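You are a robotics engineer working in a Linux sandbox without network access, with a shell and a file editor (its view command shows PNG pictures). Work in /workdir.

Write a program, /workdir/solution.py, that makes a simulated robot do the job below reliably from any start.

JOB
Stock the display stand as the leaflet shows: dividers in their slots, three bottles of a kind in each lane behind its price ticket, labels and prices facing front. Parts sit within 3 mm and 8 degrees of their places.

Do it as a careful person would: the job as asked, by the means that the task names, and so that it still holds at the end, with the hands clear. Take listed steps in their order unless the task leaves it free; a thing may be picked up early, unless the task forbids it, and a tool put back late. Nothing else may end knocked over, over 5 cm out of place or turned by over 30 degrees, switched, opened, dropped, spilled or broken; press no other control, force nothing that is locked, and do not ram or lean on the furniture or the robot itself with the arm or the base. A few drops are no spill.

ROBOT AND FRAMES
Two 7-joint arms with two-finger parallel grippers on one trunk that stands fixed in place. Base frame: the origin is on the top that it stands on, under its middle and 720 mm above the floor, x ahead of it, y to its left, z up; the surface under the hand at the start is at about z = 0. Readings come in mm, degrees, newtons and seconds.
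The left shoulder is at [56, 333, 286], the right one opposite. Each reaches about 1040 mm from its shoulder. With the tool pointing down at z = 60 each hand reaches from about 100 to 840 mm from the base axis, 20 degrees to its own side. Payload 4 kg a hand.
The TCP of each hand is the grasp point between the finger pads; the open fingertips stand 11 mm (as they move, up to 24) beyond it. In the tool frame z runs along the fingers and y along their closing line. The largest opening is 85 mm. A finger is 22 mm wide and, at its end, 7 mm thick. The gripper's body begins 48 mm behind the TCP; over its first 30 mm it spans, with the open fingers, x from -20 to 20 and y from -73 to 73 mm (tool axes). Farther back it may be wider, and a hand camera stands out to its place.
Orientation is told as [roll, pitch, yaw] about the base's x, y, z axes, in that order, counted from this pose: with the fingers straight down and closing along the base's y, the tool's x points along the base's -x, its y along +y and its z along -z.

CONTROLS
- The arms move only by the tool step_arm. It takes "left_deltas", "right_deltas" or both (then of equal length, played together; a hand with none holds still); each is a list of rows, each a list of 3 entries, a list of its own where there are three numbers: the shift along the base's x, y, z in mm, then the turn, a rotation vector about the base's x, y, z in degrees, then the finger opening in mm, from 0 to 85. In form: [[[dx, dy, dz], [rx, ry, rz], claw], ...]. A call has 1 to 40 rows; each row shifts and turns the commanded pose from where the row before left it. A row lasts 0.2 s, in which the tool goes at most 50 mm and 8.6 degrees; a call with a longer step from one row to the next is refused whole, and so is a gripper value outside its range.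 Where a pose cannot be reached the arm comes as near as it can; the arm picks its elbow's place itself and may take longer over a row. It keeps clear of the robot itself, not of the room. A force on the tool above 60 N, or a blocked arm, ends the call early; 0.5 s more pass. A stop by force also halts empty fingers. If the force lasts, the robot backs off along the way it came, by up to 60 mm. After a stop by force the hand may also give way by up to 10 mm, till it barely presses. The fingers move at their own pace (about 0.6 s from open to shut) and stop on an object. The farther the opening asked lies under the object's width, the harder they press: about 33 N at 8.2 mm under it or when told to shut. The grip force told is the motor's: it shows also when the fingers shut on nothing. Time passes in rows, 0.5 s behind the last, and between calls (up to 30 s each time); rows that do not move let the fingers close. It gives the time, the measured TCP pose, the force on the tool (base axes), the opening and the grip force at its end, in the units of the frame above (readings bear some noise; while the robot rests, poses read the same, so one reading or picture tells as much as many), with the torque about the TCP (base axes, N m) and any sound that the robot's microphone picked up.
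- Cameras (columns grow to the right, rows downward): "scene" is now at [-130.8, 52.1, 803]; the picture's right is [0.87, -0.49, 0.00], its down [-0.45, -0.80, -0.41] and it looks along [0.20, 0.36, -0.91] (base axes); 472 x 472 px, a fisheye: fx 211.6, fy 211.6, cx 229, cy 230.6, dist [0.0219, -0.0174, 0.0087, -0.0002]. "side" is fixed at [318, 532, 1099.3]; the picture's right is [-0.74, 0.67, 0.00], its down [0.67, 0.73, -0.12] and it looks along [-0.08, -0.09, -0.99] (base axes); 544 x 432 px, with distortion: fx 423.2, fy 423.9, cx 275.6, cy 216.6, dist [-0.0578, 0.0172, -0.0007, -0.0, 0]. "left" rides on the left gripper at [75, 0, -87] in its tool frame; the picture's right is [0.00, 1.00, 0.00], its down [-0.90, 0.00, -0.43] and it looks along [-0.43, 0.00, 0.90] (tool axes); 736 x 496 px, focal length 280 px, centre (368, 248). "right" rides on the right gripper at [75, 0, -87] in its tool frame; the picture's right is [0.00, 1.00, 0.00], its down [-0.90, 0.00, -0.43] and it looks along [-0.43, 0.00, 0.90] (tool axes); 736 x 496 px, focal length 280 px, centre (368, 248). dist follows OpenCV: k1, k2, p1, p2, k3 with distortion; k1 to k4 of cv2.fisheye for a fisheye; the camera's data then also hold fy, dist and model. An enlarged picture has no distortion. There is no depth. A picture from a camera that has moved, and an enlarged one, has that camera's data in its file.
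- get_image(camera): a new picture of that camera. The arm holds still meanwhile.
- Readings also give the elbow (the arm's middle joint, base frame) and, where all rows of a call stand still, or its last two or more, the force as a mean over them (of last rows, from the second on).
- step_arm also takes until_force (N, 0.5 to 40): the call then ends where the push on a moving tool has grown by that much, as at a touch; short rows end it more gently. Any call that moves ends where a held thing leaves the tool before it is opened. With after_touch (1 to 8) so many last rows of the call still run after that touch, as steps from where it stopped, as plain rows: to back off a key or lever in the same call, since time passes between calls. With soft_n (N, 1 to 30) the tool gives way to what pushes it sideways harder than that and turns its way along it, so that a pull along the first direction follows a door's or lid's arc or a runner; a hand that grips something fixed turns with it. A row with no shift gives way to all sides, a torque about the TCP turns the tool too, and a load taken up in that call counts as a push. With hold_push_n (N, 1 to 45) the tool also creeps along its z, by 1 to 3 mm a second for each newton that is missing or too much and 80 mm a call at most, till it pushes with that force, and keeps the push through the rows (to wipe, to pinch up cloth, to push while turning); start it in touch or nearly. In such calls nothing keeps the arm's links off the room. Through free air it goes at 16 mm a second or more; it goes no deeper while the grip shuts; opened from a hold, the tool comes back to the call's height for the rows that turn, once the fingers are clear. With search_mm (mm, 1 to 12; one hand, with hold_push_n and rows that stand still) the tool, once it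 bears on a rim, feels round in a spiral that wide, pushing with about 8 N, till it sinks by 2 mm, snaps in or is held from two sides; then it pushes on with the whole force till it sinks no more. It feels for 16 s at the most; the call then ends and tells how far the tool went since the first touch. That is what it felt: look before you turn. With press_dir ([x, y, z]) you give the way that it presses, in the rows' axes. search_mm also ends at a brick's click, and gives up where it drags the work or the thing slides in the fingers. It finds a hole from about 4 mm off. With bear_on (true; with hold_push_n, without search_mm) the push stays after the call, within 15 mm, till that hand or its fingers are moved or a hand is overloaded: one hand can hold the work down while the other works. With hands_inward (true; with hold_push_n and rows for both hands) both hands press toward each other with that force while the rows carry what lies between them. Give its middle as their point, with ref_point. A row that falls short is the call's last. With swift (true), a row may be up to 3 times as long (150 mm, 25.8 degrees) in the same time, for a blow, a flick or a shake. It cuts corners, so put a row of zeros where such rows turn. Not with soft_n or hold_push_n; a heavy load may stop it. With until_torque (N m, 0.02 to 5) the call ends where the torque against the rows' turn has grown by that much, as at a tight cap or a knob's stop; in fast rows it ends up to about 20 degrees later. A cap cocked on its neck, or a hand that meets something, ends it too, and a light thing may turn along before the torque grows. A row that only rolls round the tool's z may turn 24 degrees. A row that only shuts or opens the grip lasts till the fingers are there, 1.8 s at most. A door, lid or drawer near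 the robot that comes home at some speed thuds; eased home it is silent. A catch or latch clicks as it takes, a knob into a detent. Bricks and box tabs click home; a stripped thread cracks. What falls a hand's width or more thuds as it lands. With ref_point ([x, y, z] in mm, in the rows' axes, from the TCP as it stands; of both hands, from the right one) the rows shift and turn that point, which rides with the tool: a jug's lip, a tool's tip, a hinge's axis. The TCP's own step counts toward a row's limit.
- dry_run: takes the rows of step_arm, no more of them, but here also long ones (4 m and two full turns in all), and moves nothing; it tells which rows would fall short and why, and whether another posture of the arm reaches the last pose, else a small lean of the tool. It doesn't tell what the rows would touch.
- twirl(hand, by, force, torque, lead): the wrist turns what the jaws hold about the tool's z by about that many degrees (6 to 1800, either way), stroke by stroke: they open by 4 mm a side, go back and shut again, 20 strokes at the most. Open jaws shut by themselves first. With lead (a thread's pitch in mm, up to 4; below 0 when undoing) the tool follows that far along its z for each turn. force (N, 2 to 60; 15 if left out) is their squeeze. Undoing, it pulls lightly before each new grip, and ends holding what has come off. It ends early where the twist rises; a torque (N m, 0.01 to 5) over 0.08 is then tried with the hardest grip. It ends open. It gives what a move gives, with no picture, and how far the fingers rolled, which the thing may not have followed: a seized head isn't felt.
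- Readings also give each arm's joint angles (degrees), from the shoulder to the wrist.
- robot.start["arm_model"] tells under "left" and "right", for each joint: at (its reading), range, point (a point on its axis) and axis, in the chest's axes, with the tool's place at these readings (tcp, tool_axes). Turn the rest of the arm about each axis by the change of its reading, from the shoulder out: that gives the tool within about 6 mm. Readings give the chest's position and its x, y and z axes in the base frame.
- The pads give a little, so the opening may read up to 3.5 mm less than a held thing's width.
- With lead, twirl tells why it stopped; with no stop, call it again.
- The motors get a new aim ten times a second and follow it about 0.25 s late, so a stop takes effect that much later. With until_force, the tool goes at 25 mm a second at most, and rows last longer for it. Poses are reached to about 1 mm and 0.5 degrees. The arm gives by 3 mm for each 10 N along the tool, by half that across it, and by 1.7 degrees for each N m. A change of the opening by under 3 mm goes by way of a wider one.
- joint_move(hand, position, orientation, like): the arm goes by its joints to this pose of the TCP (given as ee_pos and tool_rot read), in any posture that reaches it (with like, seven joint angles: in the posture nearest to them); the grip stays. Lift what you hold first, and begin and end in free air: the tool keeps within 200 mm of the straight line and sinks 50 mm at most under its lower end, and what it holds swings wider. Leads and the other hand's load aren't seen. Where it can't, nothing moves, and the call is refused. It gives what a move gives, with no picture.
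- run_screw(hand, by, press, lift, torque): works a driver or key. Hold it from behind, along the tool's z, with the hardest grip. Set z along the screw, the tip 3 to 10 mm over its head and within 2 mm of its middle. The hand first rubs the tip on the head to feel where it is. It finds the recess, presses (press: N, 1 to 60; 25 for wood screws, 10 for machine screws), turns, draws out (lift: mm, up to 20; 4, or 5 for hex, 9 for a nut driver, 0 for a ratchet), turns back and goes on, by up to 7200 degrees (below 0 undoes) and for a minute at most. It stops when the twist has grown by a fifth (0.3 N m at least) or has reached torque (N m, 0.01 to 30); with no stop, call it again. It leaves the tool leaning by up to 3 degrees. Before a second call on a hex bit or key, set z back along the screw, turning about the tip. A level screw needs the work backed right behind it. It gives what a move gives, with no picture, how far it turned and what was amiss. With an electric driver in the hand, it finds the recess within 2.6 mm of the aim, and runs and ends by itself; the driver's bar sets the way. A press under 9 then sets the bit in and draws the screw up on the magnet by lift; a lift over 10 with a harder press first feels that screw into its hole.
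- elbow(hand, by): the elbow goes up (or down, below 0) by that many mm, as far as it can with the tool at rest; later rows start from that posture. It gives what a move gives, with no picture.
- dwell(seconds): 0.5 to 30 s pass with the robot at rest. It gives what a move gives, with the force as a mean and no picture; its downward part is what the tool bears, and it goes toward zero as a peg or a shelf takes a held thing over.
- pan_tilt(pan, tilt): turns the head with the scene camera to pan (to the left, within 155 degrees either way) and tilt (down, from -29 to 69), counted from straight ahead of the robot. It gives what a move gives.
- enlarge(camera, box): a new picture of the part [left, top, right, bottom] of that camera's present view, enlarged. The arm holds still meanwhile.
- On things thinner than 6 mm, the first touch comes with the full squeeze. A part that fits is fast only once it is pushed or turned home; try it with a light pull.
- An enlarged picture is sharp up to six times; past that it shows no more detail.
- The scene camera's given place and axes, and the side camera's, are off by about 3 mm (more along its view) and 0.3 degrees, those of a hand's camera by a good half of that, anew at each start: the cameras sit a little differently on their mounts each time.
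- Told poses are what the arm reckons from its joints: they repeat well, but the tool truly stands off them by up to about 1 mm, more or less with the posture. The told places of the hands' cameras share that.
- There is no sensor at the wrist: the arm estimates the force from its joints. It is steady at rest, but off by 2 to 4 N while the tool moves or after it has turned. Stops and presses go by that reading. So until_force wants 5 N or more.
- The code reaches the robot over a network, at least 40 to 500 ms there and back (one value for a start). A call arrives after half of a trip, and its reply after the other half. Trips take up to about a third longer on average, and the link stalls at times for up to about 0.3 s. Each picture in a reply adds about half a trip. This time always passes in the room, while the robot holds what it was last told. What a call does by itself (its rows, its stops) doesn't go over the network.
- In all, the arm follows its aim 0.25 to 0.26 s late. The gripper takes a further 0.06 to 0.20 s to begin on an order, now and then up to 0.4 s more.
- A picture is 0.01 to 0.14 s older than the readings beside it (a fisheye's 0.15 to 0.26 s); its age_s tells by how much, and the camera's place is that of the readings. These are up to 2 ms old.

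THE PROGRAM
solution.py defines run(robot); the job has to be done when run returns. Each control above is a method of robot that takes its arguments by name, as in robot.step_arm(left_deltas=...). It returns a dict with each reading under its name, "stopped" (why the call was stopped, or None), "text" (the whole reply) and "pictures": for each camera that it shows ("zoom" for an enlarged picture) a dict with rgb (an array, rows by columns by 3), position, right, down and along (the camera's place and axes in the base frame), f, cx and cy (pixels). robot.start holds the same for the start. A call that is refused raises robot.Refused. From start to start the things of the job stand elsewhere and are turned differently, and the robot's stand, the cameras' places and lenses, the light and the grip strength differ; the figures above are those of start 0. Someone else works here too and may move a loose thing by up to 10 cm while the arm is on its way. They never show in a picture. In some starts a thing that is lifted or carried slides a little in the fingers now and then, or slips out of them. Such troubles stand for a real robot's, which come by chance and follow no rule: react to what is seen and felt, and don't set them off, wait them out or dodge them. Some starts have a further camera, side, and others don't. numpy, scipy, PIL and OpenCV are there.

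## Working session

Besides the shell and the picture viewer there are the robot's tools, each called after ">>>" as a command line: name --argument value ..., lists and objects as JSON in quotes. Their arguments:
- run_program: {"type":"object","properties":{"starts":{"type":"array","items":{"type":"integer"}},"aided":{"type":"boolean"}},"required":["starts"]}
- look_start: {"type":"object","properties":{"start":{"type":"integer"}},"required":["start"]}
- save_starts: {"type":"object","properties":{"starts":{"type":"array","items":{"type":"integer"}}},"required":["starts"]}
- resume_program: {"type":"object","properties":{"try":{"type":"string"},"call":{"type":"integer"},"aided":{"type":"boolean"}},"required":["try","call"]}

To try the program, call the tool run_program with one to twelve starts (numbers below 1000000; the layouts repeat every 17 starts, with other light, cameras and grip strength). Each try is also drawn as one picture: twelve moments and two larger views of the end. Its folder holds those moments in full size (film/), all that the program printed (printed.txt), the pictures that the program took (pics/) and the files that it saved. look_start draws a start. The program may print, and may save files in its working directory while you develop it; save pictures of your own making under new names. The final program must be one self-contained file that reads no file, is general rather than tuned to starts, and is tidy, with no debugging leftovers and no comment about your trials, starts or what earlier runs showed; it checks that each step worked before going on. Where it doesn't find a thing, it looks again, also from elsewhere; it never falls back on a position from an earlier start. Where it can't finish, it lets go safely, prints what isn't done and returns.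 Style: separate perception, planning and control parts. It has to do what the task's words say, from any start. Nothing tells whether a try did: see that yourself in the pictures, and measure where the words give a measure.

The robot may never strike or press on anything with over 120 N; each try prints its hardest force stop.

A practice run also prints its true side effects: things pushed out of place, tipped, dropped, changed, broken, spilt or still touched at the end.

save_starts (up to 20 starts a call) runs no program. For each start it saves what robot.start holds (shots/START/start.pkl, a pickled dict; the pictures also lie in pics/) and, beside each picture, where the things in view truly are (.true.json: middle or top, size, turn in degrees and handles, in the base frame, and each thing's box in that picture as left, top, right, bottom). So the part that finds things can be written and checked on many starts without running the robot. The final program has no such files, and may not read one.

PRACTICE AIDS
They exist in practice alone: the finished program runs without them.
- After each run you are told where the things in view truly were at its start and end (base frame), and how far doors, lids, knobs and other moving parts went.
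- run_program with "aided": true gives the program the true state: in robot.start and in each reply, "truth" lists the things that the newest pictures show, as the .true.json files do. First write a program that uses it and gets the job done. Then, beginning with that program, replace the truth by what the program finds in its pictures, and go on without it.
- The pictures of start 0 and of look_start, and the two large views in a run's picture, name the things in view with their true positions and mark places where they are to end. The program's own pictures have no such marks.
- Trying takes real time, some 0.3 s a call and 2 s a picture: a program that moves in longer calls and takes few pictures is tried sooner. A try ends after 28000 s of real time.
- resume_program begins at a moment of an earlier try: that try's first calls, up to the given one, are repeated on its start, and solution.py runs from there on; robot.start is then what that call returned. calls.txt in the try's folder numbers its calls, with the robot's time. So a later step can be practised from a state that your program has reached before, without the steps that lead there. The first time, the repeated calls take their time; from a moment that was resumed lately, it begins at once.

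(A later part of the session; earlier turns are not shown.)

```bash
cd /workdir && cat src/42_hands.py
```

```text
class Hands:
    """The steps that the two arms can take. One arm works while the other waits at its side."""

    RING_RADIUS, RING_HEIGHT = 420.0, 380.0
    # The height at which a part enters its place, and for each try: how far to the right and to the
    # back it is aimed, and how far above the floor it may stop and still be let go.
    INSERTIONS = {DIVIDER: (22, [(0, 0.8, 2.5), (0, 1.8, 2.5), (1.2, 1.5, 6), (-1.2, 1.5, 6), (0, 2.8, 6.5), (0, 0, 11)]),
                  TICKET: (13, [(0, 0, 3.5), (0, 0, 6.5), (1.5, 0.8, 6.5), (-1.5, -0.8, 6.5), (1.5, -0.8, 6.5), (-1.5, 0.8, 6.5)]),
                  BottleShape: (22, [(0, 0, 4), (0, 0, 4), (0, 1.5, 6), (0, -1.5, 8)])}

    def __init__(self, planner):
        self.planner, self.active = planner, None

    @property
    def scene(self):
        return self.planner.scene

    def travel(self, arm, goal, down=True):
        """Goes to a goal or to a pose straight above it; it feels its way wherever it sinks among things."""
        up, across, _ = self.planner.route(arm, goal, arm.load)
        trouble = arm.follow(up, across)
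        if not trouble and down and gap(across[-1], goal) > 1 and arm.creep(goal) > 4:
            trouble = "something is in the way"
        if trouble:
            self.planner.shun(arm, goal)
            raise Setback(f"the {arm.side} arm stopped: {trouble}")

    def rise(self, arm):
        """Brings an empty hand up from among the things; where the robot's body is in its way, it goes forward first."""
        for detour in ((0, 0, 0), (50, 0, 15), (0, 0, 80), (80, 0, 0)):
            if arm.pose[2, 3] > self.RING_HEIGHT - 70:
                break
            start = shift(*detour) @ arm.pose
            above = arm.reach.station(arm.reach.bearing(start), self.RING_RADIUS, self.RING_HEIGHT, np.clip(arm.last_joint, -150, 150))
            arm.follow([start], *self.planner.route(arm, above, None, start)[:2])
        if arm.pose[2, 3] < 250:
            raise Setback(f"the {arm.side} arm cannot rise")

    def _swing_round(self, arm, bearing, spin):
        self.rise(arm)
        arm.reposture(arm.reach.station(bearing, self.RING_RADIUS, self.RING_HEIGHT, spin))

    def park(self, arm):
        if abs(arm.reach.bearing(arm.pose) - 90 * arm.outward) > 5 or arm.pose[2, 3] < self.RING_HEIGHT - 10:
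            self._swing_round(arm, 90 * arm.outward, np.clip(arm.last_joint, -90, 90))

    def face(self, arm, tool):
        """Brings an arm into a fresh posture near a pose, if it is far from it or has wound itself up."""
        bearing = arm.outward * np.clip(arm.outward * arm.reach.bearing(tool), -50, 90)
        if abs(bearing - arm.reach.bearing(arm.pose)) > 80 or arm.twist > 55:
            self._swing_round(arm, bearing, np.clip(arm.reach.spin(tool), -150, 150))

    def call(self, arm, tool):
        """Makes an arm the working one, about to go to a pose."""
        self.park(self.planner.other(arm))
        self.face(arm, tool)
        self.active = arm

    def look_from(self, arm, station):
        self.call(arm, station)
        arm.claw = WIDE_OPEN
        self.travel(arm, station)
        return arm.look()

    def look_at(self, arm, shape, pose, lines, distance, near):
        """An enlarged view of a thing from one of some directions."""
        arm.claw = WIDE_OPEN
        for _ in range(8):
            for tool in self.planner.viewpoints(arm, moved(pose, shape.extent), lines, distance, near)[:1]:
                if arm.can_follow(*self.planner.route(arm, tool, None)):
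                    self.travel(arm, tool)
                    return arm.look(moved(pose, shape.corners))
                self.planner.shun(arm, tool)
        raise Setback(f"the {arm.side} arm finds no place to look from")

    def look_at_stand(self, arm, directions):
        """Views of the stand from (azimuth, tilt) directions, where azimuth 0 is its front."""
        stand = self.scene.stand
        over = arm.reach.station(heading(stand[:3, 3] - arm.reach.shoulder), self.RING_RADIUS, self.RING_HEIGHT, 0)
        self.call(arm, over)
        return [self.look_at(arm, STAND, stand, [towards(heading(-stand[:3, 1]) + azimuth, tilt)], 310,
                             over @ turn(Z * arm.last_joint)) for azimuth, tilt in directions]

    def examine(self, arm, part, near):
        """Measures a part and reads its label, from as many sides as that takes; returns the views."""
        views, lines, others = [], self.planner.sight_lines(arm, part), self.planner.things(arm, part)
        placed = part.clarity > CLEAR and part not in self.scene.loose()
        while len(lines) and len(views) < 3:
            views.append(self.look_at(arm, part.shape, part.pose, lines, 270, near))
            if not measure(part, views, others, 10):
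                self.scene.refuted.append(part.at(part.pose))
                raise Setback(f"the {part.name} is not where it was")
            labelled = part.is_bottle and part.tilt < 20
            if labelled and not placed:
                find_front(part, views, others)
            if (part.clarity > CLEAR or not labelled) and (part.stands or len(views) > 1):
                break
            lines = lines[angle_between(lines, views[-1].eye - part.middle) > 35]
        return views

    def can_take(self, arm, part, grasp, goal):
        """Whether the robot confirms the way to a grasp and, if a goal is given, on to there."""
        tool = part.pose @ grasp.pose
        legs = [*self.planner.route(arm, tool @ shift(z=-HOVER), None), [tool]]
        arm.claw = grasp.opening + 6.0
        possible = arm.can_follow(*legs)
        if possible and goal is not None:
            start, tool = tool, goal @ grasp.pose
            possible = arm.can_follow(*legs, *self.planner.route(arm, tool, Load(part, grasp, inverse(grasp.pose)), start))
        if not possible:
            self.planner.shun(arm, tool)
        return possible

    def take(self, arm, part, grasp, views):
        """Measures a part once more from right above it, and grips it."""
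        others = self.planner.things(arm, part)
        room = clearance([part.pose @ grasp.pose], grasp.points, others + self.planner.body + [TABLE])[0]
        arm.claw = float(min(grasp.opening + 2 * np.clip(room - 4, 0, 7), WIDE_OPEN))
        self.travel(arm, part.pose @ grasp.pose @ shift(z=-HOVER))
        if not measure(part, [arm.look()] + ([] if part.is_bottle and part.stands else views), others, 6):
            raise Setback(f"the {part.name} is not where it was")
        tool = self.scene.centred_in_lane(part.pose @ grasp.pose) if grasp.wedge else part.pose @ grasp.pose
        arm.move([tool @ shift(z=-30)])
        short = arm.creep(tool)
        if short < 3.5:
            arm.grip(0)
        if short >= 3.5 or not arm.holds(grasp.width):
            self.planner.shun(arm, tool)
            self.let_go(arm, max(arm.opening + 6, grasp.opening))
            raise Setback(f"the {arm.side} hand did not get hold of the {part.name}")
        self.scene.parts.remove(part)
        origin = part.pose if part.stands and not self.scene.over_stand(part.middle) else None
        arm.load = Load(part, grasp, between_pads(inverse(arm.pose) @ tool) @ inverse(grasp.pose), origin)

    def lift(self, arm):
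        arm.move([shift(z=25) @ arm.pose], stride=8)

    def _check_load(self, arm):
        """Brings the held part's pose in the hand up to date; returns a whole view."""
        load, view = arm.load, arm.look()
        if load.grasp.final and load.part.is_bottle:
            load.pose = inverse(arm.pose) @ see_held_bottle(load.part.at(arm.pose @ load.pose), view, self.scene.solids())
        elif load.grasp.final:
            plate, corners = load.part.at(arm.pose @ load.gripped), load.part.shape.corners
            near_end = moved(plate.pose, corners[corners[:, 0] * load.gripped[0, 0] > 0])
            load.pose = inverse(arm.pose) @ see_held_plate(plate, arm.look(near_end))
        return view

    def let_go(self, arm, opening, part=None):
        """Opens the hand and backs off. A bottle that has gone aside with one pad is first centred again."""
        arm.load = None
        arm.ease_open(opening)
        for _ in range(3 if part and part.is_bottle and part.stands else 0):
            if off_centre(part, arm.look(), self.scene.solids(part)) < 1.5:
                break
            arm.grip(0)
            arm.ease_open(opening)
        arm.follow([arm.pose @ shift(z=-HOVER)], stride=12)

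    def _release(self, arm, pose):
        part = arm.load.part.at(pose)
        self.scene.parts.append(part)
        self.let_go(arm, arm.load.grasp.opening, part)

    def insert(self, arm, pose):
        """Sets the held part into the stand, at a pose in the stand's frame."""
        load = arm.load
        entry, tries = self.INSERTIONS.get(load.part.shape, self.INSERTIONS[BottleShape])

        def aim(height, right=0.0, back=0.0):
            return self.scene.stand @ shift(right, back, height) @ pose @ inverse(load.pose)

        def freest(height, backs, enough):
            return backs[roomiest([aim(height, back=back) for back in backs], load.points, self.scene.solids(), enough)]

        def check():
            view = self._check_load(arm)
            if not self.scene.measure_stand(view, load.part.at(arm.pose @ load.pose).solids):
                raise Setback("the stand is not where it was")

        self.travel(arm, aim(entry + 32), down=False)
        check()
        above = aim(entry + 12, back=freest(entry + 12, (0, -2, 2, -4, 4), 4.5))
        arm.move([raised(above, arm.pose[2, 3])])
        arm.creep(above)
        yielding = freest(8, (0, -0.5, 0.5, -1, 1), 1.2) if load.part.is_bottle else 0
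        for right, back, allowance in tries:
            check()
            arm.creep(aim(entry + 3, right, back + yielding))
            arm.creep(aim(-0.7, right, back + yielding), stride=2)
            if arm.pose[2, 3] - aim(0)[2, 3] < allowance:
                return self._release(arm, self.scene.stand @ pose)
            arm.move([shift(z=12) @ arm.pose], stride=8)
        self.planner.shun(arm, aim(0))
        raise Setback(f"the {load.part.name} does not go into its place")

    def set_down(self, arm, pose=None):
        """Puts the held part down at a pose, or else on a bare spot of the table."""
        self._check_load(arm)
        for _ in range(10):
            pose = self.planner.resting_pose(arm) if pose is None else pose
            if pose is None:
                break
            tool = pose @ inverse(arm.load.pose)
            if arm.can_follow(*self.planner.route(arm, tool, arm.load)):
                self.travel(arm, shift(z=25) @ tool)
                arm.creep(shift(z=-2) @ tool, stride=2)
                return self._release(arm, pose)
            self.planner.shun(arm, tool)
            pose = None
        raise Setback(f"there is no spot for the {arm.load.part.name}")

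    def hand_over(self, giver, place):
        """Passes the held plate to the other hand, and returns that one's arm."""
        taker, part, meeting = self.planner.other(giver), giver.load.part, self.planner.handover(giver, place)
        if meeting is None:
            raise Setback(f"there is no way to pass the {part.name} on")
        grasp, pose = meeting
        self.travel(giver, pose @ inverse(giver.load.pose))
        part.pose = giver.pose @ giver.load.pose
        self.scene.parts.append(part)
        self._swing_round(taker, 20 * taker.outward, np.clip(taker.reach.spin(pose @ grasp.pose), -150, 150))
        views = self.examine(taker, part, pose @ grasp.pose)
        giver.load.gripped = giver.load.pose = inverse(giver.pose) @ part.pose
        if not self.can_take(taker, part, grasp, None):
            self.scene.parts.remove(part)
            self.park(taker)
            return giver
        self.take(taker, part, grasp, views)
        self.let_go(giver, giver.load.grasp.opening)
        giver.follow([giver.pose @ shift(z=-HOVER)])
        self.travel(giver, giver.reach.station(20 * giver.outward, self.RING_RADIUS, self.RING_HEIGHT, np.clip(giver.last_joint, -150, 150)))
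        self.park(giver)
        self.active = taker
        return taker


def between_pads(offset):
    """What is left of a part's offset from its grasp once the pads have centred it."""
    return shift(offset[0, 3], 0, offset[2, 3]) @ turn(Y * turn_between(np.eye(4), offset)[1])
```

```bash
cd /workdir && sed -n 1,330p src/26_scene.py
```

```text
ON_LEVEL, ANY_WAY = (1, 1, 0, 0, 0, 1), (1, 1, 1, 1, 1, 1)


def guess_white(views):
    """Roughly the colour that a camera gives to white: that of the brightest pale surfaces in its views."""
    colours = np.vstack([view.rgb[::4, ::4].reshape(-1, 3) for view in views])
    return np.median(colours[colours.min(1) >= np.percentile(colours.min(1), 98)], axis=0)


def find_white(views, stand):
    """The colour that a camera gives to white, from the floor of the empty stand."""
    floor = moved(stand, grid(range(-100, 101, 10), range(-70, 71, 10), [STAND_FLOOR]))
    return np.median(np.vstack([view.colours(floor)[view.shows(floor)] for view in views]), axis=0) / FLOOR_LIGHTNESS


def best_views(views, points, others=(), most=5):
    """The views that show the most of some points from the nearest."""
    def worth(view):
        return view.shows(points, others).mean() * view.focal / np.linalg.norm(view.eye - points.mean(0))
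    return sorted(views, key=worth, reverse=True)[:most]


def tones_of(views, points, normal, others=(), facing=0.15):
    """The tones of points on a flat surface, from all the views that face it."""
    seen = [np.zeros((0, 3))]
    for view in views:
        shown = view.shows(points + 2 * normal, others) & (dot(unit(view.eye - points), normal) > facing)
        if shown.any():
            seen.append(view.tones(points[shown]))
    return np.vstack(seen)


def find_stand(views, last=None, stocked=()):
    """The stand's pose, or None. It is also sought where it was last; stocked are its parts, in its frame."""
    def fitted(pose):
        parts = [solid for part in stocked for solid in part.at(pose @ part.pose).solids]
        fits = [fit_pose(STAND, [view], pose, (3.5, 3.5, 3, 0.2, 0.2, 1), 12, parts)
                for view in best_views(views, moved(pose, STAND.core), most=4)]
        x, y, *_, yaw = np.median([fit.numbers for fit in fits], axis=0)
        return np.median([fit.support for fit in fits]), upright(*moved(pose, (x, y, 0))[:2], 0, heading(pose[:3, 0]) + yaw)

    looks = [[Face(PALE, upright(0, 0, STAND_FLOOR, 90), (170, 232), "band"),
              Face(PALE, shift(z=48) @ turn(X * 14), (232, 209), "band")]]
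    if stocked:
        wall = Face(PALE, shift(0, 100, 44) @ turn(X * 90), (232, 60))
        looks.append([part_face(part, part.pose) for part in [*stocked[-4:][::-1], stocked[0]]] + [wall])

    def guesses():
        yield from [] if last is None else [[last]]
        spotter = Spotter(views)
        for faces in looks:
            spotted = [pose for pose, _ in spotter.spot(faces, [np.eye(4)], ON_LEVEL)]
            for _ in range(4):
                yield from ([pose, pose @ turn(Z * 180)] for pose in spotted[:1])
                spotted = [pose for pose in spotted if gap(pose, spotted[0]) > 60]

    best = 0.65, None
    for poses in guesses():
        best = max(best, *(fitted(fitted(pose)[1]) for pose in poses), key=lambda pair: pair[0])
        if best[0] > 0.8:
            break
    return best[1]


def read_lanes(views, stand):
    """The lanes' products from left to right, by the colours of the headers on the back wall, or None."""
    headers = [tones_of(views, moved(stand, grid(x + np.arange(-26, 27, 2), [98.7], range(52, 69, 2))), -stand[:3, 1])
               for x in LANES]
    if min(map(len, headers)) < 100:
        return None
    hues = np.array([header[:, 1:].mean(0) for header in headers])

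    def agreement(products):
        return dot(unit(hues - hues.mean(0)), unit(tones(np.array([p.ticket_paint[-1] for p in products]))[:, 1:])).min()

    best = max(itertools.permutations(PRODUCTS), key=agreement)
    return best if agreement(best) > 0.3 else None


def face_points(plate, side, xs, zs):
    return moved(plate.pose, grid(xs, [side * plate.shape.thickness / 2], zs))


def lettering(ticket, height, view, others):
    """Evidence from one view, from -1 to 1, that the ticket's front has light letters at about a height."""
    middle = moved(ticket.pose, (0, -3, height))
    pixels_per_area = -np.linalg.det(view.project(middle + ticket.pose[:3, ::2].T) - view.project(middle))
    if pixels_per_area < 0.3 or not view.shows(middle[None], others, border=30).all():
        return 0.0
    points = face_points(ticket, -1, (-24, -22, 22, 24, *range(-7, 8)), height + np.arange(-8, 9))
    lightness = view.tones(points)[:, 0].reshape(19, -1)
    lighter = (lightness[4:].mean(0) - lightness[:4].mean(0)).max()
    return np.clip(lighter / 0.15 - 2, -1, 1) * min(pixels_per_area, 1)


def read_ticket(ticket, views, others=()):
    """The ticket's pose with the price at its front and, if that is seen well enough, the name at its top."""
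    yellow = 0.0
    for side in (-1, 1):
        points = face_points(ticket, side, range(-22, 23, 4), range(15, 28, 3))
        seen = tones_of(views, points, side * ticket.pose[:3, 1], others)
        yellow += side * (likeness(seen, YELLOW) - likeness(seen, ticket.product.ticket_paint)).sum()
    ticket = ticket.at(ticket.flipped(Z)) if yellow > 5 else ticket
    name_up = sum(lettering(ticket, 37, view, others) - lettering(ticket, 5, view, others) for view in views)
    return ticket.flipped(Y) if name_up < -0.5 else ticket.pose


def mantle(radius, heights):
    """Points all round a bottle at some heights, and their normals."""
    angles = np.repeat(np.linspace(0, 2 * np.pi, 16, endpoint=False), len(heights))
    normals = np.column_stack([np.cos(angles), np.sin(angles), 0 * angles])
    return radius * normals + np.outer(np.tile(heights, 16), Z), normals


def share_of(paint, part, patches, views, others):
    """How well some patches (points, normals) of a part show a paint, from 0 to 1; a half if out of sight."""
    seen = np.vstack([tones_of(views, moved(part.pose, points), normals @ part.pose[:3, :3].T, [*others, *part.solids], 0.3)
                      for points, normals in patches])
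    return likeness(seen, shaded(paint)).mean() if len(seen) > 4 else 0.5


def paint_share(part, views, others):
    """How well a bottle's cap or a plate's faces show their paint."""
    shape = part.shape
    if part.is_bottle:
        patches = [(grid((-11, 0, 11), (-11, 0, 11), [shape.height]), Z), mantle(shape.cap_radius, [shape.height - 4])]
    else:
        patches = [(grid(np.linspace(-0.4, 0.4, 9) * shape.length, [side * shape.thickness / 2], (14, 22, 30)), side * Y)
                   for side in (-1, 1)]
    return share_of(part_face(part).paint, part, patches, views, others)


def label_share(bottle, views, others):
    patch = mantle(bottle.shape.radius, np.linspace(*bottle.shape.label, 8)[1:-1])
    return share_of(bottle.product.label_paint, bottle, [patch], views, others)


def halo_share(plate, views, parts):
    """How much of a plate's paint is seen just outside its outline, where no other part is."""
    rings = [view.rgb[view.covered(plate.solids, 5) & ~view.covered(plate.solids + parts + view.hand)] / view.white
             for view in best_views(views, moved(plate.pose, plate.shape.core))]
    return likeness(tones(np.vstack(rings + [np.ones(3)])), part_face(plate).paint).mean()


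def unchanged_share(part, views):
    """How much of a part lies in unchanged parts of the views that could be compared with earlier ones."""
    points = moved(part.pose, part.shape.core)
    return np.mean(np.hstack([0] + [view.look_up(view.unchanged, points)[view.shows(points)] for view in views if view.unchanged.any()]))


def freedom(part, within):
    """How far a part may be off in its own axes: one that stands keeps its height and stays upright."""
    rise, tilt = (0.4, 0.1) if part.stands else (within / 3, 4.5 if part.shape is TICKET else 3.0)
    return within / 3, within / 3, rise, tilt, tilt, 0.001 if part.is_bottle else max(tilt, within / 5)


def fit_part(part, views, others, within, spread=None):
    middle = shift(z=part.shape.height / 2)

    def place(numbers):
        return [part.pose @ middle @ nudge(numbers) @ inverse(middle)] * len(views)

    return EdgeFit(part.shape, views, place, spread or freedom(part, within), others).search(within).refine()


def settled(part):
    """A part's pose, made exact if it nearly stands or lies flat, on the table or on the stand's floor."""
    shape, (length, normal, height) = part.shape, part.pose[:3, :3].T
    if part.is_bottle and part.tilt < 3.5:
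        posture = turn(Z * heading(length))
    elif part.is_bottle and abs(part.tilt - 90) < 3.5:
        posture = turn(Z * (heading(height) + 90)) @ lying(shape)
    elif abs(part.tilt - 90) < 3.5 and abs(length[2]) < 0.04:
        posture = turn(Z * heading(length)) @ lying(shape, Y * normal[2])
    else:
        return part.pose
    poses = [shift(*part.middle[:2], floor) @ posture for floor in (0, STAND_FLOOR)]
    return next((pose for pose in poses if abs(part.at(pose).middle[2] - part.middle[2]) < 3.5), part.pose)


def slide_to_rims(plate, views, others):
    """A shift in a plate's plane that is clearly needed for its paint to end at its rims.

    An edge fit can be content with two opposite rims, or take the print for the other two.
    """
    half, paint = np.array([plate.shape.length, 0, plate.shape.height]) / 2, shaded(ground_paint(plate))
    slides, total = np.arange(-40.0, 41), np.zeros(3)
    for along, across in ((X, Z), (Z, X)):
        marks = np.multiply.outer(half @ along + np.array([-3, 3]), (-1, 1))[..., None] + slides
        points = moved(plate.pose, half * Z + marks[..., None, None] * along + np.outer(np.linspace(-0.7, 0.7, 5), half * across))
        merit, weight = 0, 1
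        for view in views:
            inner, outer = view.tones(points)
            seen = view.shows(points, others).all(0) * abs(unit(view.eye - plate.middle) @ plate.pose[:3, 1])
            merit = merit + (seen * likeness(inner, paint) * contrast_of(inner, outer)).sum((0, 2))
            weight = weight + seen.sum((0, 2))
        merit = ndimage.uniform_filter1d(merit / weight, 3)
        if merit.max() > 2 * merit[abs(slides) < 3].max() + 0.1:
            total += slides[merit.argmax()] * along
    return total


def measure(part, views, others, within):
    """Brings a part's pose up to date and returns the share of its edges that are seen; 0 if it isn't there."""
    fit = fit_part(part, views, others, within)
    slide = np.zeros(3) if part.is_bottle or fit.support < 0.3 else slide_to_rims(part.at(fit.pose), views, others)
    if slide.any():
        fit = max(fit, fit_part(part.at(fit.pose @ shift(*slide)), views, others, within), key=lambda fit: fit.support)
    if fit.support < 0.45 or paint_share(part.at(fit.pose), views, others) < (0.2 if fit.support < 0.8 else 0.05):
        return 0.0
    part.pose = fit.pose if part.stands else settled(part.at(fit.pose))
    return fit.support


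def find_seat(plate, place, views, others):
    """Gives a plate the pose of its place, or a raised one if it has not gone home; False if it isn't there."""
    plate.pose, half = place.pose, plate.shape.length / 2
    fit = fit_part(plate, views, others, 12, (1.5, 0.2, 4, 1.0, 180 / half, 0.15))
    home = fit_part(plate, views, others, 2, (0.5, 0.3, 0.1, 1.5, 0.05, 0.15))
    rise = moved(inverse(place.pose) @ fit.pose, grid((-half, half), [0], [0]))[:, 2].max()
    if rise > 6 and fit.support > max(home.support + 0.06, 0.5) and fit.count > 100:
        plate.pose = fit.pose
    return paint_share(plate, views, others) > 0.15


def find_front(bottle, views, others):
    """Turns a standing bottle's pose to where its label is, unless that is known better already."""
    angle, clarity = read_label(bottle, views, others)
    if clarity > min(bottle.clarity, CLEAR):
        bottle.pose, bottle.clarity = bottle.pose @ turn(Z * angle), clarity


def fit_in_hand(part, view, spread, window):
    """Fits a held part's pose; spread holds shifts along the tool's axes, and turns about the pads."""
    pads = view.tool @ shift(z=fingertip(view.opening) - 8)

    def place(numbers):
        return [pads @ nudge(numbers) @ inverse(pads) @ part.pose]

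    return EdgeFit(part.shape, [view], place, spread).search(window, 4000).refine()


def see_held_bottle(bottle, view, others):
    """A held bottle's pose, as its own hand's camera shows it. Its label is seen at a slant, so slight turns count less."""
    fit = fit_in_hand(bottle, view, (1, 1, 5, 0.1, 0.1, 0.01), 16)
    bottle = bottle.at(fit.pose) if fit.support > 0.5 else bottle
    angle, clarity = read_label(bottle, [view], others)
    return bottle.pose @ turn(Z * (clarity > CLEAR and abs(angle) < 18) * angle**3 / (angle**2 + 25))


def off_centre(bottle, view, others):
    """How far a bottle stands from the middle between the open fingers."""
    fit = fit_part(bottle, [view], others, 8)
    return abs(moved(inverse(view.tool), bottle.at(fit.pose).middle)[1]) if fit.support > 0.45 else 0.0


def see_held_plate(plate, view):
    """A held plate's pose, as its own hand's camera shows it edge-on."""
    fit = fit_in_hand(plate, view, (0.01, 0.5, 0.01, 0.15, 0.01, 0.15), 3)
    plate = plate.at(fit.pose) if fit.support > 0.5 else plate
    return plate.pose @ shift(*find_slide(plate, view))


def find_slide(plate, view):
    """How a plate that is seen edge-on is shifted in its own plane: its rim is even from corner to corner."""
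    shape, side = plate.shape, np.sign(view.tool[:3, 0] @ plate.pose[:3, 0])
    eye = moved(inverse(plate.pose), view.eye) * [1, 0, 1]
    corners = grid([side * shape.length / 2], [0], [shape.height, 0]) - eye

    def bearings(rays):
        return np.maximum.accumulate(np.arctan2(side * rays[..., 0], -rays[..., 2]), axis=-1)

    steps = np.arange(bearings(corners)[0] - 0.1, bearings(corners)[1] + 0.1, 0.001)
    distances = np.interp(steps, bearings(corners), np.linalg.norm(corners, axis=1))
    rim = eye + distances[:, None] * np.column_stack([side * np.sin(steps), 0 * steps, -np.cos(steps)])
    seen = view.tones(moved(plate.pose, rim[:, None] + np.outer(np.linspace(-0.3, 0.3, 9), shape.thickness * Y))).mean(1)
    sharp, smooth = [np.linalg.norm(ndimage.gaussian_filter1d(seen, blur, axis=0, order=1), axis=1) for blur in (2, 10)]
    change = view.shows(moved(plate.pose, rim)) * np.maximum(sharp - smooth - 0.004, 0)
    edge = change / (change + 0.02)
    slides = grid(np.arange(-8, 8, 0.2), [0], np.arange(-8, 3, 0.5))
    marks = bearings(corners + slides[:, None])
    on_rim = (steps < marks[:, 1:] - 0.015) & (abs(steps - marks[:, :1]) > 0.015)
    at_corners = np.interp(marks, steps, ndimage.maximum_filter1d(edge, 3)).sum(1)
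    merit = at_corners - (edge * on_rim).max(1) - slides**2 @ [0.04, 0, 0.012]
    return np.minimum(slides[merit.argmax()], (8, 0, 0)) * (merit.max() > 0.3)


class Clutter:
    """Where the table is bare, and the space that unknown things, such as the leaflet, may take up.

    Space is free if some view looks through it at the table or at a known thing. A wall is supposed at
    the table's far edge, with room for what may stand out from it.
    """

    CELL = 15.0

    def __init__(self, views, known, stand):
        self.axes = [np.arange(0, 850, self.CELL), np.arange(*WORK_AREA[1], self.CELL), np.arange(0, 300, self.CELL)]
        points, size = grid(*self.axes), [len(axis) for axis in self.axes]
        around = moved(stand, grid(range(-200, 201, 10), range(-200, 201, 10), [0]))
        around = around[np.min([solid.distance(around) for solid in known], axis=0) > 15]
        table = np.median(tones_of(views, around, Z), axis=0)
        bare = free = shown = 0
        for view in views:
            open_ = ~view.covered(view.hand, 6)
            on_table = ndimage.binary_erosion(self._like_table(view.tones() - table), iterations=3)
            bare = bare + view.look_up(np.float32(on_table & open_), points)
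            free = free + view.look_up(np.float32((on_table | view.covered(known, 4)) & open_), points)
            shown = shown + view.look_up(np.float32(open_), points)
        beyond_robot = (points[:, 0] > 280) & (points[:, 2] < points[:, 0] - 280)
        taken = ndimage.binary_opening(((free == 0) & (shown >= 3) & beyond_robot).reshape(size), np.ones((2, 2, 2)))
        self._room = (ndimage.distance_transform_edt(~taken) - ndimage.distance_transform_edt(taken) - 0.5) * self.CELL
        self._bare = ndimage.distance_transform_edt(bare.reshape(size)[..., 0] >= 2) * self.CELL
        farthest = ((self._bare > 2 * self.CELL) * self.axes[0][:, None]).max(0)
        edge = max(np.percentile(farthest, 95) + 2 * self.CELL, WORK_AREA[0][1] + self.CELL)
        self.wall = along_y([(edge, 0), (2000, 0), (2000, 900), (edge - 70, 900), (edge - 70, 150)], (-2000, 2000))

    @staticmethod
    def _like_table(differences):
        """Where tones differ from the table's no more than light, shade and their warm and cool casts explain."""
        lighter, redder, bluer = cv2.split(cv2.GaussianBlur(differences, (0, 0), 1.5))
        cooler, greener = (bluer - redder) / 2, -(bluer + redder) / 2
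        return (abs(lighter) < 0.7) & (abs(cooler) < 0.15) & (greener < 0.08) & (greener > 0.2 * cooler.clip(0) - 0.035)

    def room(self, points):
        """The distance from each point to unknown things; below 0 within them."""
        cells = (points - [axis[0] for axis in self.axes]) / self.CELL
        above = np.maximum(points[..., 2] - self.axes[2][-1], 0)
        return ndimage.map_coordinates(self._room, np.moveaxis(cells, -1, 0), order=1, mode="nearest") + 3 * above
```

```bash
cd /workdir && sed -n 330,610p src/26_scene.py
```

```text
    def bare_spots(self, radius):
        return grid(*self.axes[:2], [0])[self._bare.ravel() > radius]


class Scene:
    """The stand, its places, and the parts that are known to be somewhere and are not in a hand."""

    def __init__(self, stand, products):
        self.stand, self.places = stand, leaflet_places(products)
        self.parts, self.holders, self.refuted = [], [], []
        self.clutter = self.first_views = None

    def on_stand(self, place):
        return place.at(self.stand @ place.pose)

    def over_stand(self, point, margin=0.0):
        return (abs(moved(inverse(self.stand), point)[..., :2]) < np.add((116, 101.5), margin)).all(-1)

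    def centred_in_lane(self, tool):
        """A tool pose that closes across a lane, brought to the lane's very middle; any other stays as it is."""
        local = inverse(self.stand) @ tool
        lane = min(LANES, key=lambda x: abs(x - local[0, 3]))
        if not self.over_stand(tool[:3, 3]) or abs(lane - local[0, 3]) > 10 or abs(local[0, 1]) < 0.97:
            return tool
        return self.stand @ upright(lane, *local[1:3, 3], -90 * np.sign(local[0, 1])) @ TOOL_DOWN

    def part_solids(self, without=None):
        return [solid for part in self.parts if part is not without for solid in part.solids]

    def solids(self, without=None):
        return STAND.at(self.stand) + self.holders + self.part_solids(without)

    def missing(self, kind):
        return sum(place.is_like(kind) for place in self.places) - sum(part.is_like(kind) for part in self.parts)

    def occupant(self, place):
        """The part that stands in a place, well or badly, or None."""
        misses = [(part.miss(self.on_stand(place))[0], part) for part in self.parts if part.is_like(place) and part.tilt < 20]
        return next((part for miss, part in misses if miss < 20), None)

    def is_filled(self, place, slack):
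        """Whether a plate is home in its place, or a bottle within slack mm and as many degrees as go with that."""
        part, slack = self.occupant(place), slack if place.is_bottle else 0.5
        return part is not None and bool(np.all(np.array(part.miss(self.on_stand(place))) <= (slack, slack * 8 / 3)))

    def loose(self):
        """The parts that are not in a place."""
        placed = [self.occupant(place) for place in self.places]
        return [part for part in self.parts if part not in placed]

    def strays(self):
        return [part for part in self.loose() if self.over_stand(moved(part.pose, part.shape.skin)).any()]

    def _blocks(self, part, place):
        way_in = [place.at(shift(z=height) @ self.stand @ place.pose) for height in (0, 40)]
        return any(part.overlaps(way) or way.overlaps(part) for way in way_in)

    def is_blocked(self, place, part):
        return any(self._blocks(stray, place) for stray in self.strays() if stray is not part)

    def candidates(self, place):
        """The parts of which one is to be moved next in order to fill a place."""
        strays = [part for part in self.strays() if part.is_bottle or part.is_like(place) or self._blocks(part, place)]
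        return strays or [part for part in [self.occupant(place)] if part] or [part for part in self.loose() if part.is_like(place)]

    def neighbours(self, parts):
        """The bottles that may keep a hand from some parts, the nearest first."""
        def distance(other):
            return min((solid.distance(moved(part.pose, part.shape.skin)).min() for part in parts for solid in other.solids),
                       default=np.inf)
        return sorted((other for other in self.parts if other.is_bottle and other not in parts and distance(other) < 50), key=distance)

    def move_stand(self, stand):
        for part in self.parts:
            if self.over_stand(part.middle):
                part.pose = stand @ inverse(self.stand) @ part.pose
        self.stand = stand

    def measure_stand(self, view, held=()):
        """Brings the stand's pose up to date from a close view; False if it isn't where it was."""
        fit = self._fit_stand(view, held)
        if fit.count > 50 and fit.support > (0.6 if fit.count > 120 else 0.8):
            self.move_stand(fit.pose)
        return fit.count <= 120 or fit.support > 0.6

    def _fit_stand(self, view, held=()):
        level = upright(*self.stand[:2, 3], 0, heading(self.stand[:3, 0]))
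        return fit_pose(STAND, [view], level, (2, 2, 0.6, 0.08, 0.08, 0.5), 7, [*self.part_solids(), *held])

    def inspect(self, views):
        """Measures the parts in the stand against the stand itself; False if something isn't there."""
        fits = [fit for fit in map(self._fit_stand, views) if fit.support > 0.55]
        if len(fits) < 2:
            return False
        views, count = [fit.views[0].carried(self.stand @ inverse(fit.pose)) for fit in fits], len(self.parts)
        for place, part in [(place, self.occupant(place)) for place in self.places if self.occupant(place)]:
            others = self.solids(part)
            if part.is_bottle:
                there = any(measure(part, views, others, within) for within in (10, 20))
            else:
                there = find_seat(part, self.on_stand(place), views, others)
            if not there:
                self.parts.remove(part)
            elif part.shape is TICKET:
                part.pose = read_ticket(part, views, others)
        return len(self.parts) == count

    def foremost_bottles(self):
        """The bottle at the front of each lane."""
        return list({place.product: self.occupant(place) for place in self.places
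                     if place.is_bottle and self.occupant(place)}.values())

    def inspect_label(self, bottle, view):
        """Reads the label of a bottle in the stand from a close view."""
        others = self.solids(bottle)
        fit = fit_part(bottle, [view], others, 4)
        if fit.support > 0.45:
            find_front(bottle, [view.carried(bottle.pose @ inverse(fit.pose))], others)

    def survey(self, views):
        """Finds anew all the parts but those that are in their places."""
        self.parts = [part for part in map(self.occupant, self.places) if part]
        self.first_views, placed = self.first_views or views, len(self.parts)
        for view in views:
            view.compare(self.first_views)
        doubtful = self._admit_clear(self._standing_bottles(views), views, 0.45)
        doubtful += self._admit_clear(self._racked_plates(views), views, 0.28)
        for kind in self._missing_kinds():
            doubtful += self._fallen(kind, views) + self._in_lanes(kind, views)
        self._admit_likeliest(doubtful, views)
        for part in self.parts[placed:]:
            self.holders += holder_of(part) if part.stands and not part.is_bottle else []
            self._find_front(part, views)
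        self.clutter = Clutter(views, self.solids(), self.stand)

    def _missing_kinds(self):
        return list({place.name: place for place in self.places if self.missing(place)}.values())

    def _has_room_for(self, part):
        share = 0.0 if part.stands and not self.over_stand(part.middle) else 0.4
        return self.missing(part) and not any(part.overlaps(other, share) or other.overlaps(part, share) for other in self.parts)

    def _is_refuted(self, part):
        return any(part.is_like(other) and part.miss(other)[0] < 12 for other in self.refuted)

    def _credibility(self, part, views):
        """Measures a supposed part, and tells from 0 to 1 how well its edges and paints are seen."""
        others = self.solids()
        views = best_views(views, moved(part.pose, part.shape.core), others)
        support = measure(part, views, others, 8)
        if support and not part.stands:
            support = measure(part, views, others, 8)
        return support * np.sqrt(paint_share(part, views, others) * (label_share(part, views, others) if part.is_bottle else 0.5))

    def _admit_clear(self, guesses, views, least):
        """Takes up the (score, part) guesses that score well and bear measuring; returns the next best parts."""
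        for part in distinct(guesses, least, 30):
            if self._has_room_for(part) and not self._is_refuted(part) and self._credibility(part, views) > 0.2:
                self.parts.append(part)
        return distinct([(score, part) for score, part in guesses if score > 0.15 and self._has_room_for(part)], 0.15, 8)

    def _likelihood(self, part, views):
        """A stricter credibility. What seemed to lie there from the outset is hardly a fallen part."""
        likelihood = self._credibility(part, views) * (0.4 if self._is_refuted(part) else 1)
        if likelihood and not part.is_bottle:
            likelihood *= 1 - halo_share(part, views, self.part_solids())
        if likelihood and not part.stands:
            likelihood *= (1 - 0.9 * unchanged_share(part, views)) * (1 - self._sunk_share(part)) ** 3
        return likelihood

    def _admit_likeliest(self, parts, views):
        rated = [(self._likelihood(part, views), part) for part in parts if self._has_room_for(part)]
        for credibility, part in sorted(rated, key=lambda pair: -pair[0]):
            if credibility > 0.1 and self._has_room_for(part):
                self.parts.append(part)

    def _standing_bottles(self, views):
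        """Guesses, as (score, part), of bottles that stand on the table or in the stand."""
        spotter = Spotter(views, self.part_solids())
        return [(score, kind.at(pose)) for kind in self._missing_kinds() if kind.is_bottle for floor in (0, STAND_FLOOR)
                for pose, score in spotter.spot([part_face(kind)], [shift(z=floor)], (1, 1, 0, 0, 0, 0))
                if self.over_stand(pose[:3, 3]) == (floor > 0)]

    def _racked_plates(self, views):
        """Guesses, as (score, part), of dividers in their rack and tickets in their strip."""
        spotter = Spotter(views, self.part_solids())
        bands = {TICKET: Face(WOOD, shift(z=8), (70, 36), "band"),
                 DIVIDER: Face(SLATE, shift(z=DIVIDER.height), (DIVIDER.length, DIVIDER.thickness), "band")}
        return [(score, kind.at(pose)) for kind in self._missing_kinds() if not kind.is_bottle
                for pose, score in spotter.spot([part_face(kind), bands[kind.shape]], [shift(z=HOLDER_FLOOR)], ON_LEVEL)
                if not self.over_stand(pose[:3, 3])]

    def _fallen(self, kind, views):
        """Supposed parts of a kind that lie on the table, lie in the stand, or lean anywhere."""
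        shape, flat, spotter = kind.shape, lying(kind.shape), Spotter(views, self.part_solids() + [MAST], 0.7)
        if kind.is_bottle:
            faces = [Face(shaded(paint), shift(z=np.mean(ends)) @ turn(X * 90), (2 * radius, np.ptp(ends)))
                     for paint, radius, ends in ((kind.product.label_paint, shape.radius, shape.label),
                                                 (kind.product.cap_paint, shape.cap_radius, shape.cap))]
            leans = [shift(z=height) @ turn(X * roll) @ flat for height, roll in ((0, 0), (14, 0), (45, 0), (35, -40))]
        else:
            faces = [Face(shaded(part_face(kind).paint), part_face(kind).pose, (shape.length, shape.height))]
            leans = [shift(z=height) @ turn(tip) @ flat for height in (20, 35, 55)
                     for tip in (0 * X, 30 * X, 60 * X, 90 * X, 45 * Y, 90 * Y)[:4 if shape is DIVIDER else 6]]
        round_stand = np.add.outer(self.stand[:2, 3], (-150, 150))
        searches = (([flat], ON_LEVEL, REACHED_AREA, 8), ([shift(z=STAND_FLOOR) @ flat], ON_LEVEL, round_stand, 4),
                    (leans, ANY_WAY, WORK_AREA, 10))
        return [part for postures, freedoms, area, most in searches
                for part in distinct([(score, kind.at(pose)) for pose, score in spotter.spot(faces, postures, freedoms, area)
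                                      if score > 0.12 and self._rests(kind.at(pose))], 0.12, most)]

    def _in_lanes(self, kind, views):
        """Supposed bottles of a kind that lie along a lane, where the dividers hide much of them."""
        others, found = self.solids(), []
        views = best_views(views, moved(self.stand, grid(LANES, (-50, 0, 50), [50])), others)
        for yaw in (0, 180) if kind.is_bottle else ():
            bottles = [kind.at(self.stand @ upright(x, STAND_MIDDLE + y, STAND_FLOOR, yaw) @ lying(kind.shape))
                       for x in LANES for y in range(-36, 37, 8)]
            found += distinct([(paint_share(bottle, views, others) * label_share(bottle, views, others), bottle)
                               for bottle in bottles if self._has_room_for(bottle)], 0.05, 3)
        return found

    def _sunk_share(self, part):
        """How much of a supposed part would stick in the table, the stand or a holder."""
        points = moved(part.pose, part.shape.core) + 2 * Z
        return np.mean(np.min([solid.distance(points) for solid in [TABLE, *STAND.at(self.stand), *self.holders]], axis=0) < 0)

    def _rests(self, part):
        """Whether a part could lie as it is supposed to: on the table or on a known thing."""
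        points = moved(part.pose, part.shape.skin)
        return (points[:, 2].min() > -12 and MAST.distance(part.middle) > 30
                and min(solid.distance(points).min() for solid in [TABLE, *self.solids()]) < 12)

    def _find_front(self, part, views):
        """Turns a part's pose so that its top is up and its front is where the print says."""
        others = self.solids(part)
        views = best_views(views, moved(part.pose, part.shape.core), others, 10)
        if not part.is_bottle and part.tilt > 90:
            part.pose = part.flipped(X)
        if part.shape is TICKET:
            part.pose = read_ticket(part, views, others)
        if part.is_bottle and part.tilt < 20:
            find_front(part, views, others)
            part.clarity = min(part.clarity, CLEAR / 2)


def distinct(guesses, least, most):
    """Copies of the best parts of (score, part) guesses that lie apart, up to so many of a kind."""
    parts = []
    for score, part in sorted(guesses, key=lambda pair: -pair[0]):
        alike = [other for other in parts if other.is_like(part)]
        if score > least and len(alike) < most and all(np.linalg.norm(other.middle - part.middle) > 6 for other in alike):
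            parts.append(part.at(part.pose))
    return parts


def ground_paint(plate):
    return plate.product.ticket_paint if plate.product else SLATE


def part_face(part, pose=np.eye(4)):
    """The top of a bottle's cap, or the face of a plate."""
    shape = part.shape
    if part.is_bottle:
        return Face(part.product.cap_paint, pose @ shift(z=shape.height), 2 * [2 * shape.cap_radius], "disc")
    paint = ground_paint(part) + (YELLOW if part.product else ())
    return Face(paint, pose @ shift(z=shape.height / 2) @ turn(X * 90), (shape.length, shape.height))


def holder_of(plate):
    """The piece of the rack or of the ticket strip in which a plate stands."""
    if plate.product:
        return [block((-44, 44), (-18, 18), (-HOLDER_FLOOR, 8)).at(plate.pose)]
    return [block(xs, (-18, 18), (-HOLDER_FLOOR, top)).at(plate.pose)
            for xs, top in (((-58, -42), 15), ((-42, 42), 0), ((42, 58), 15))]
```

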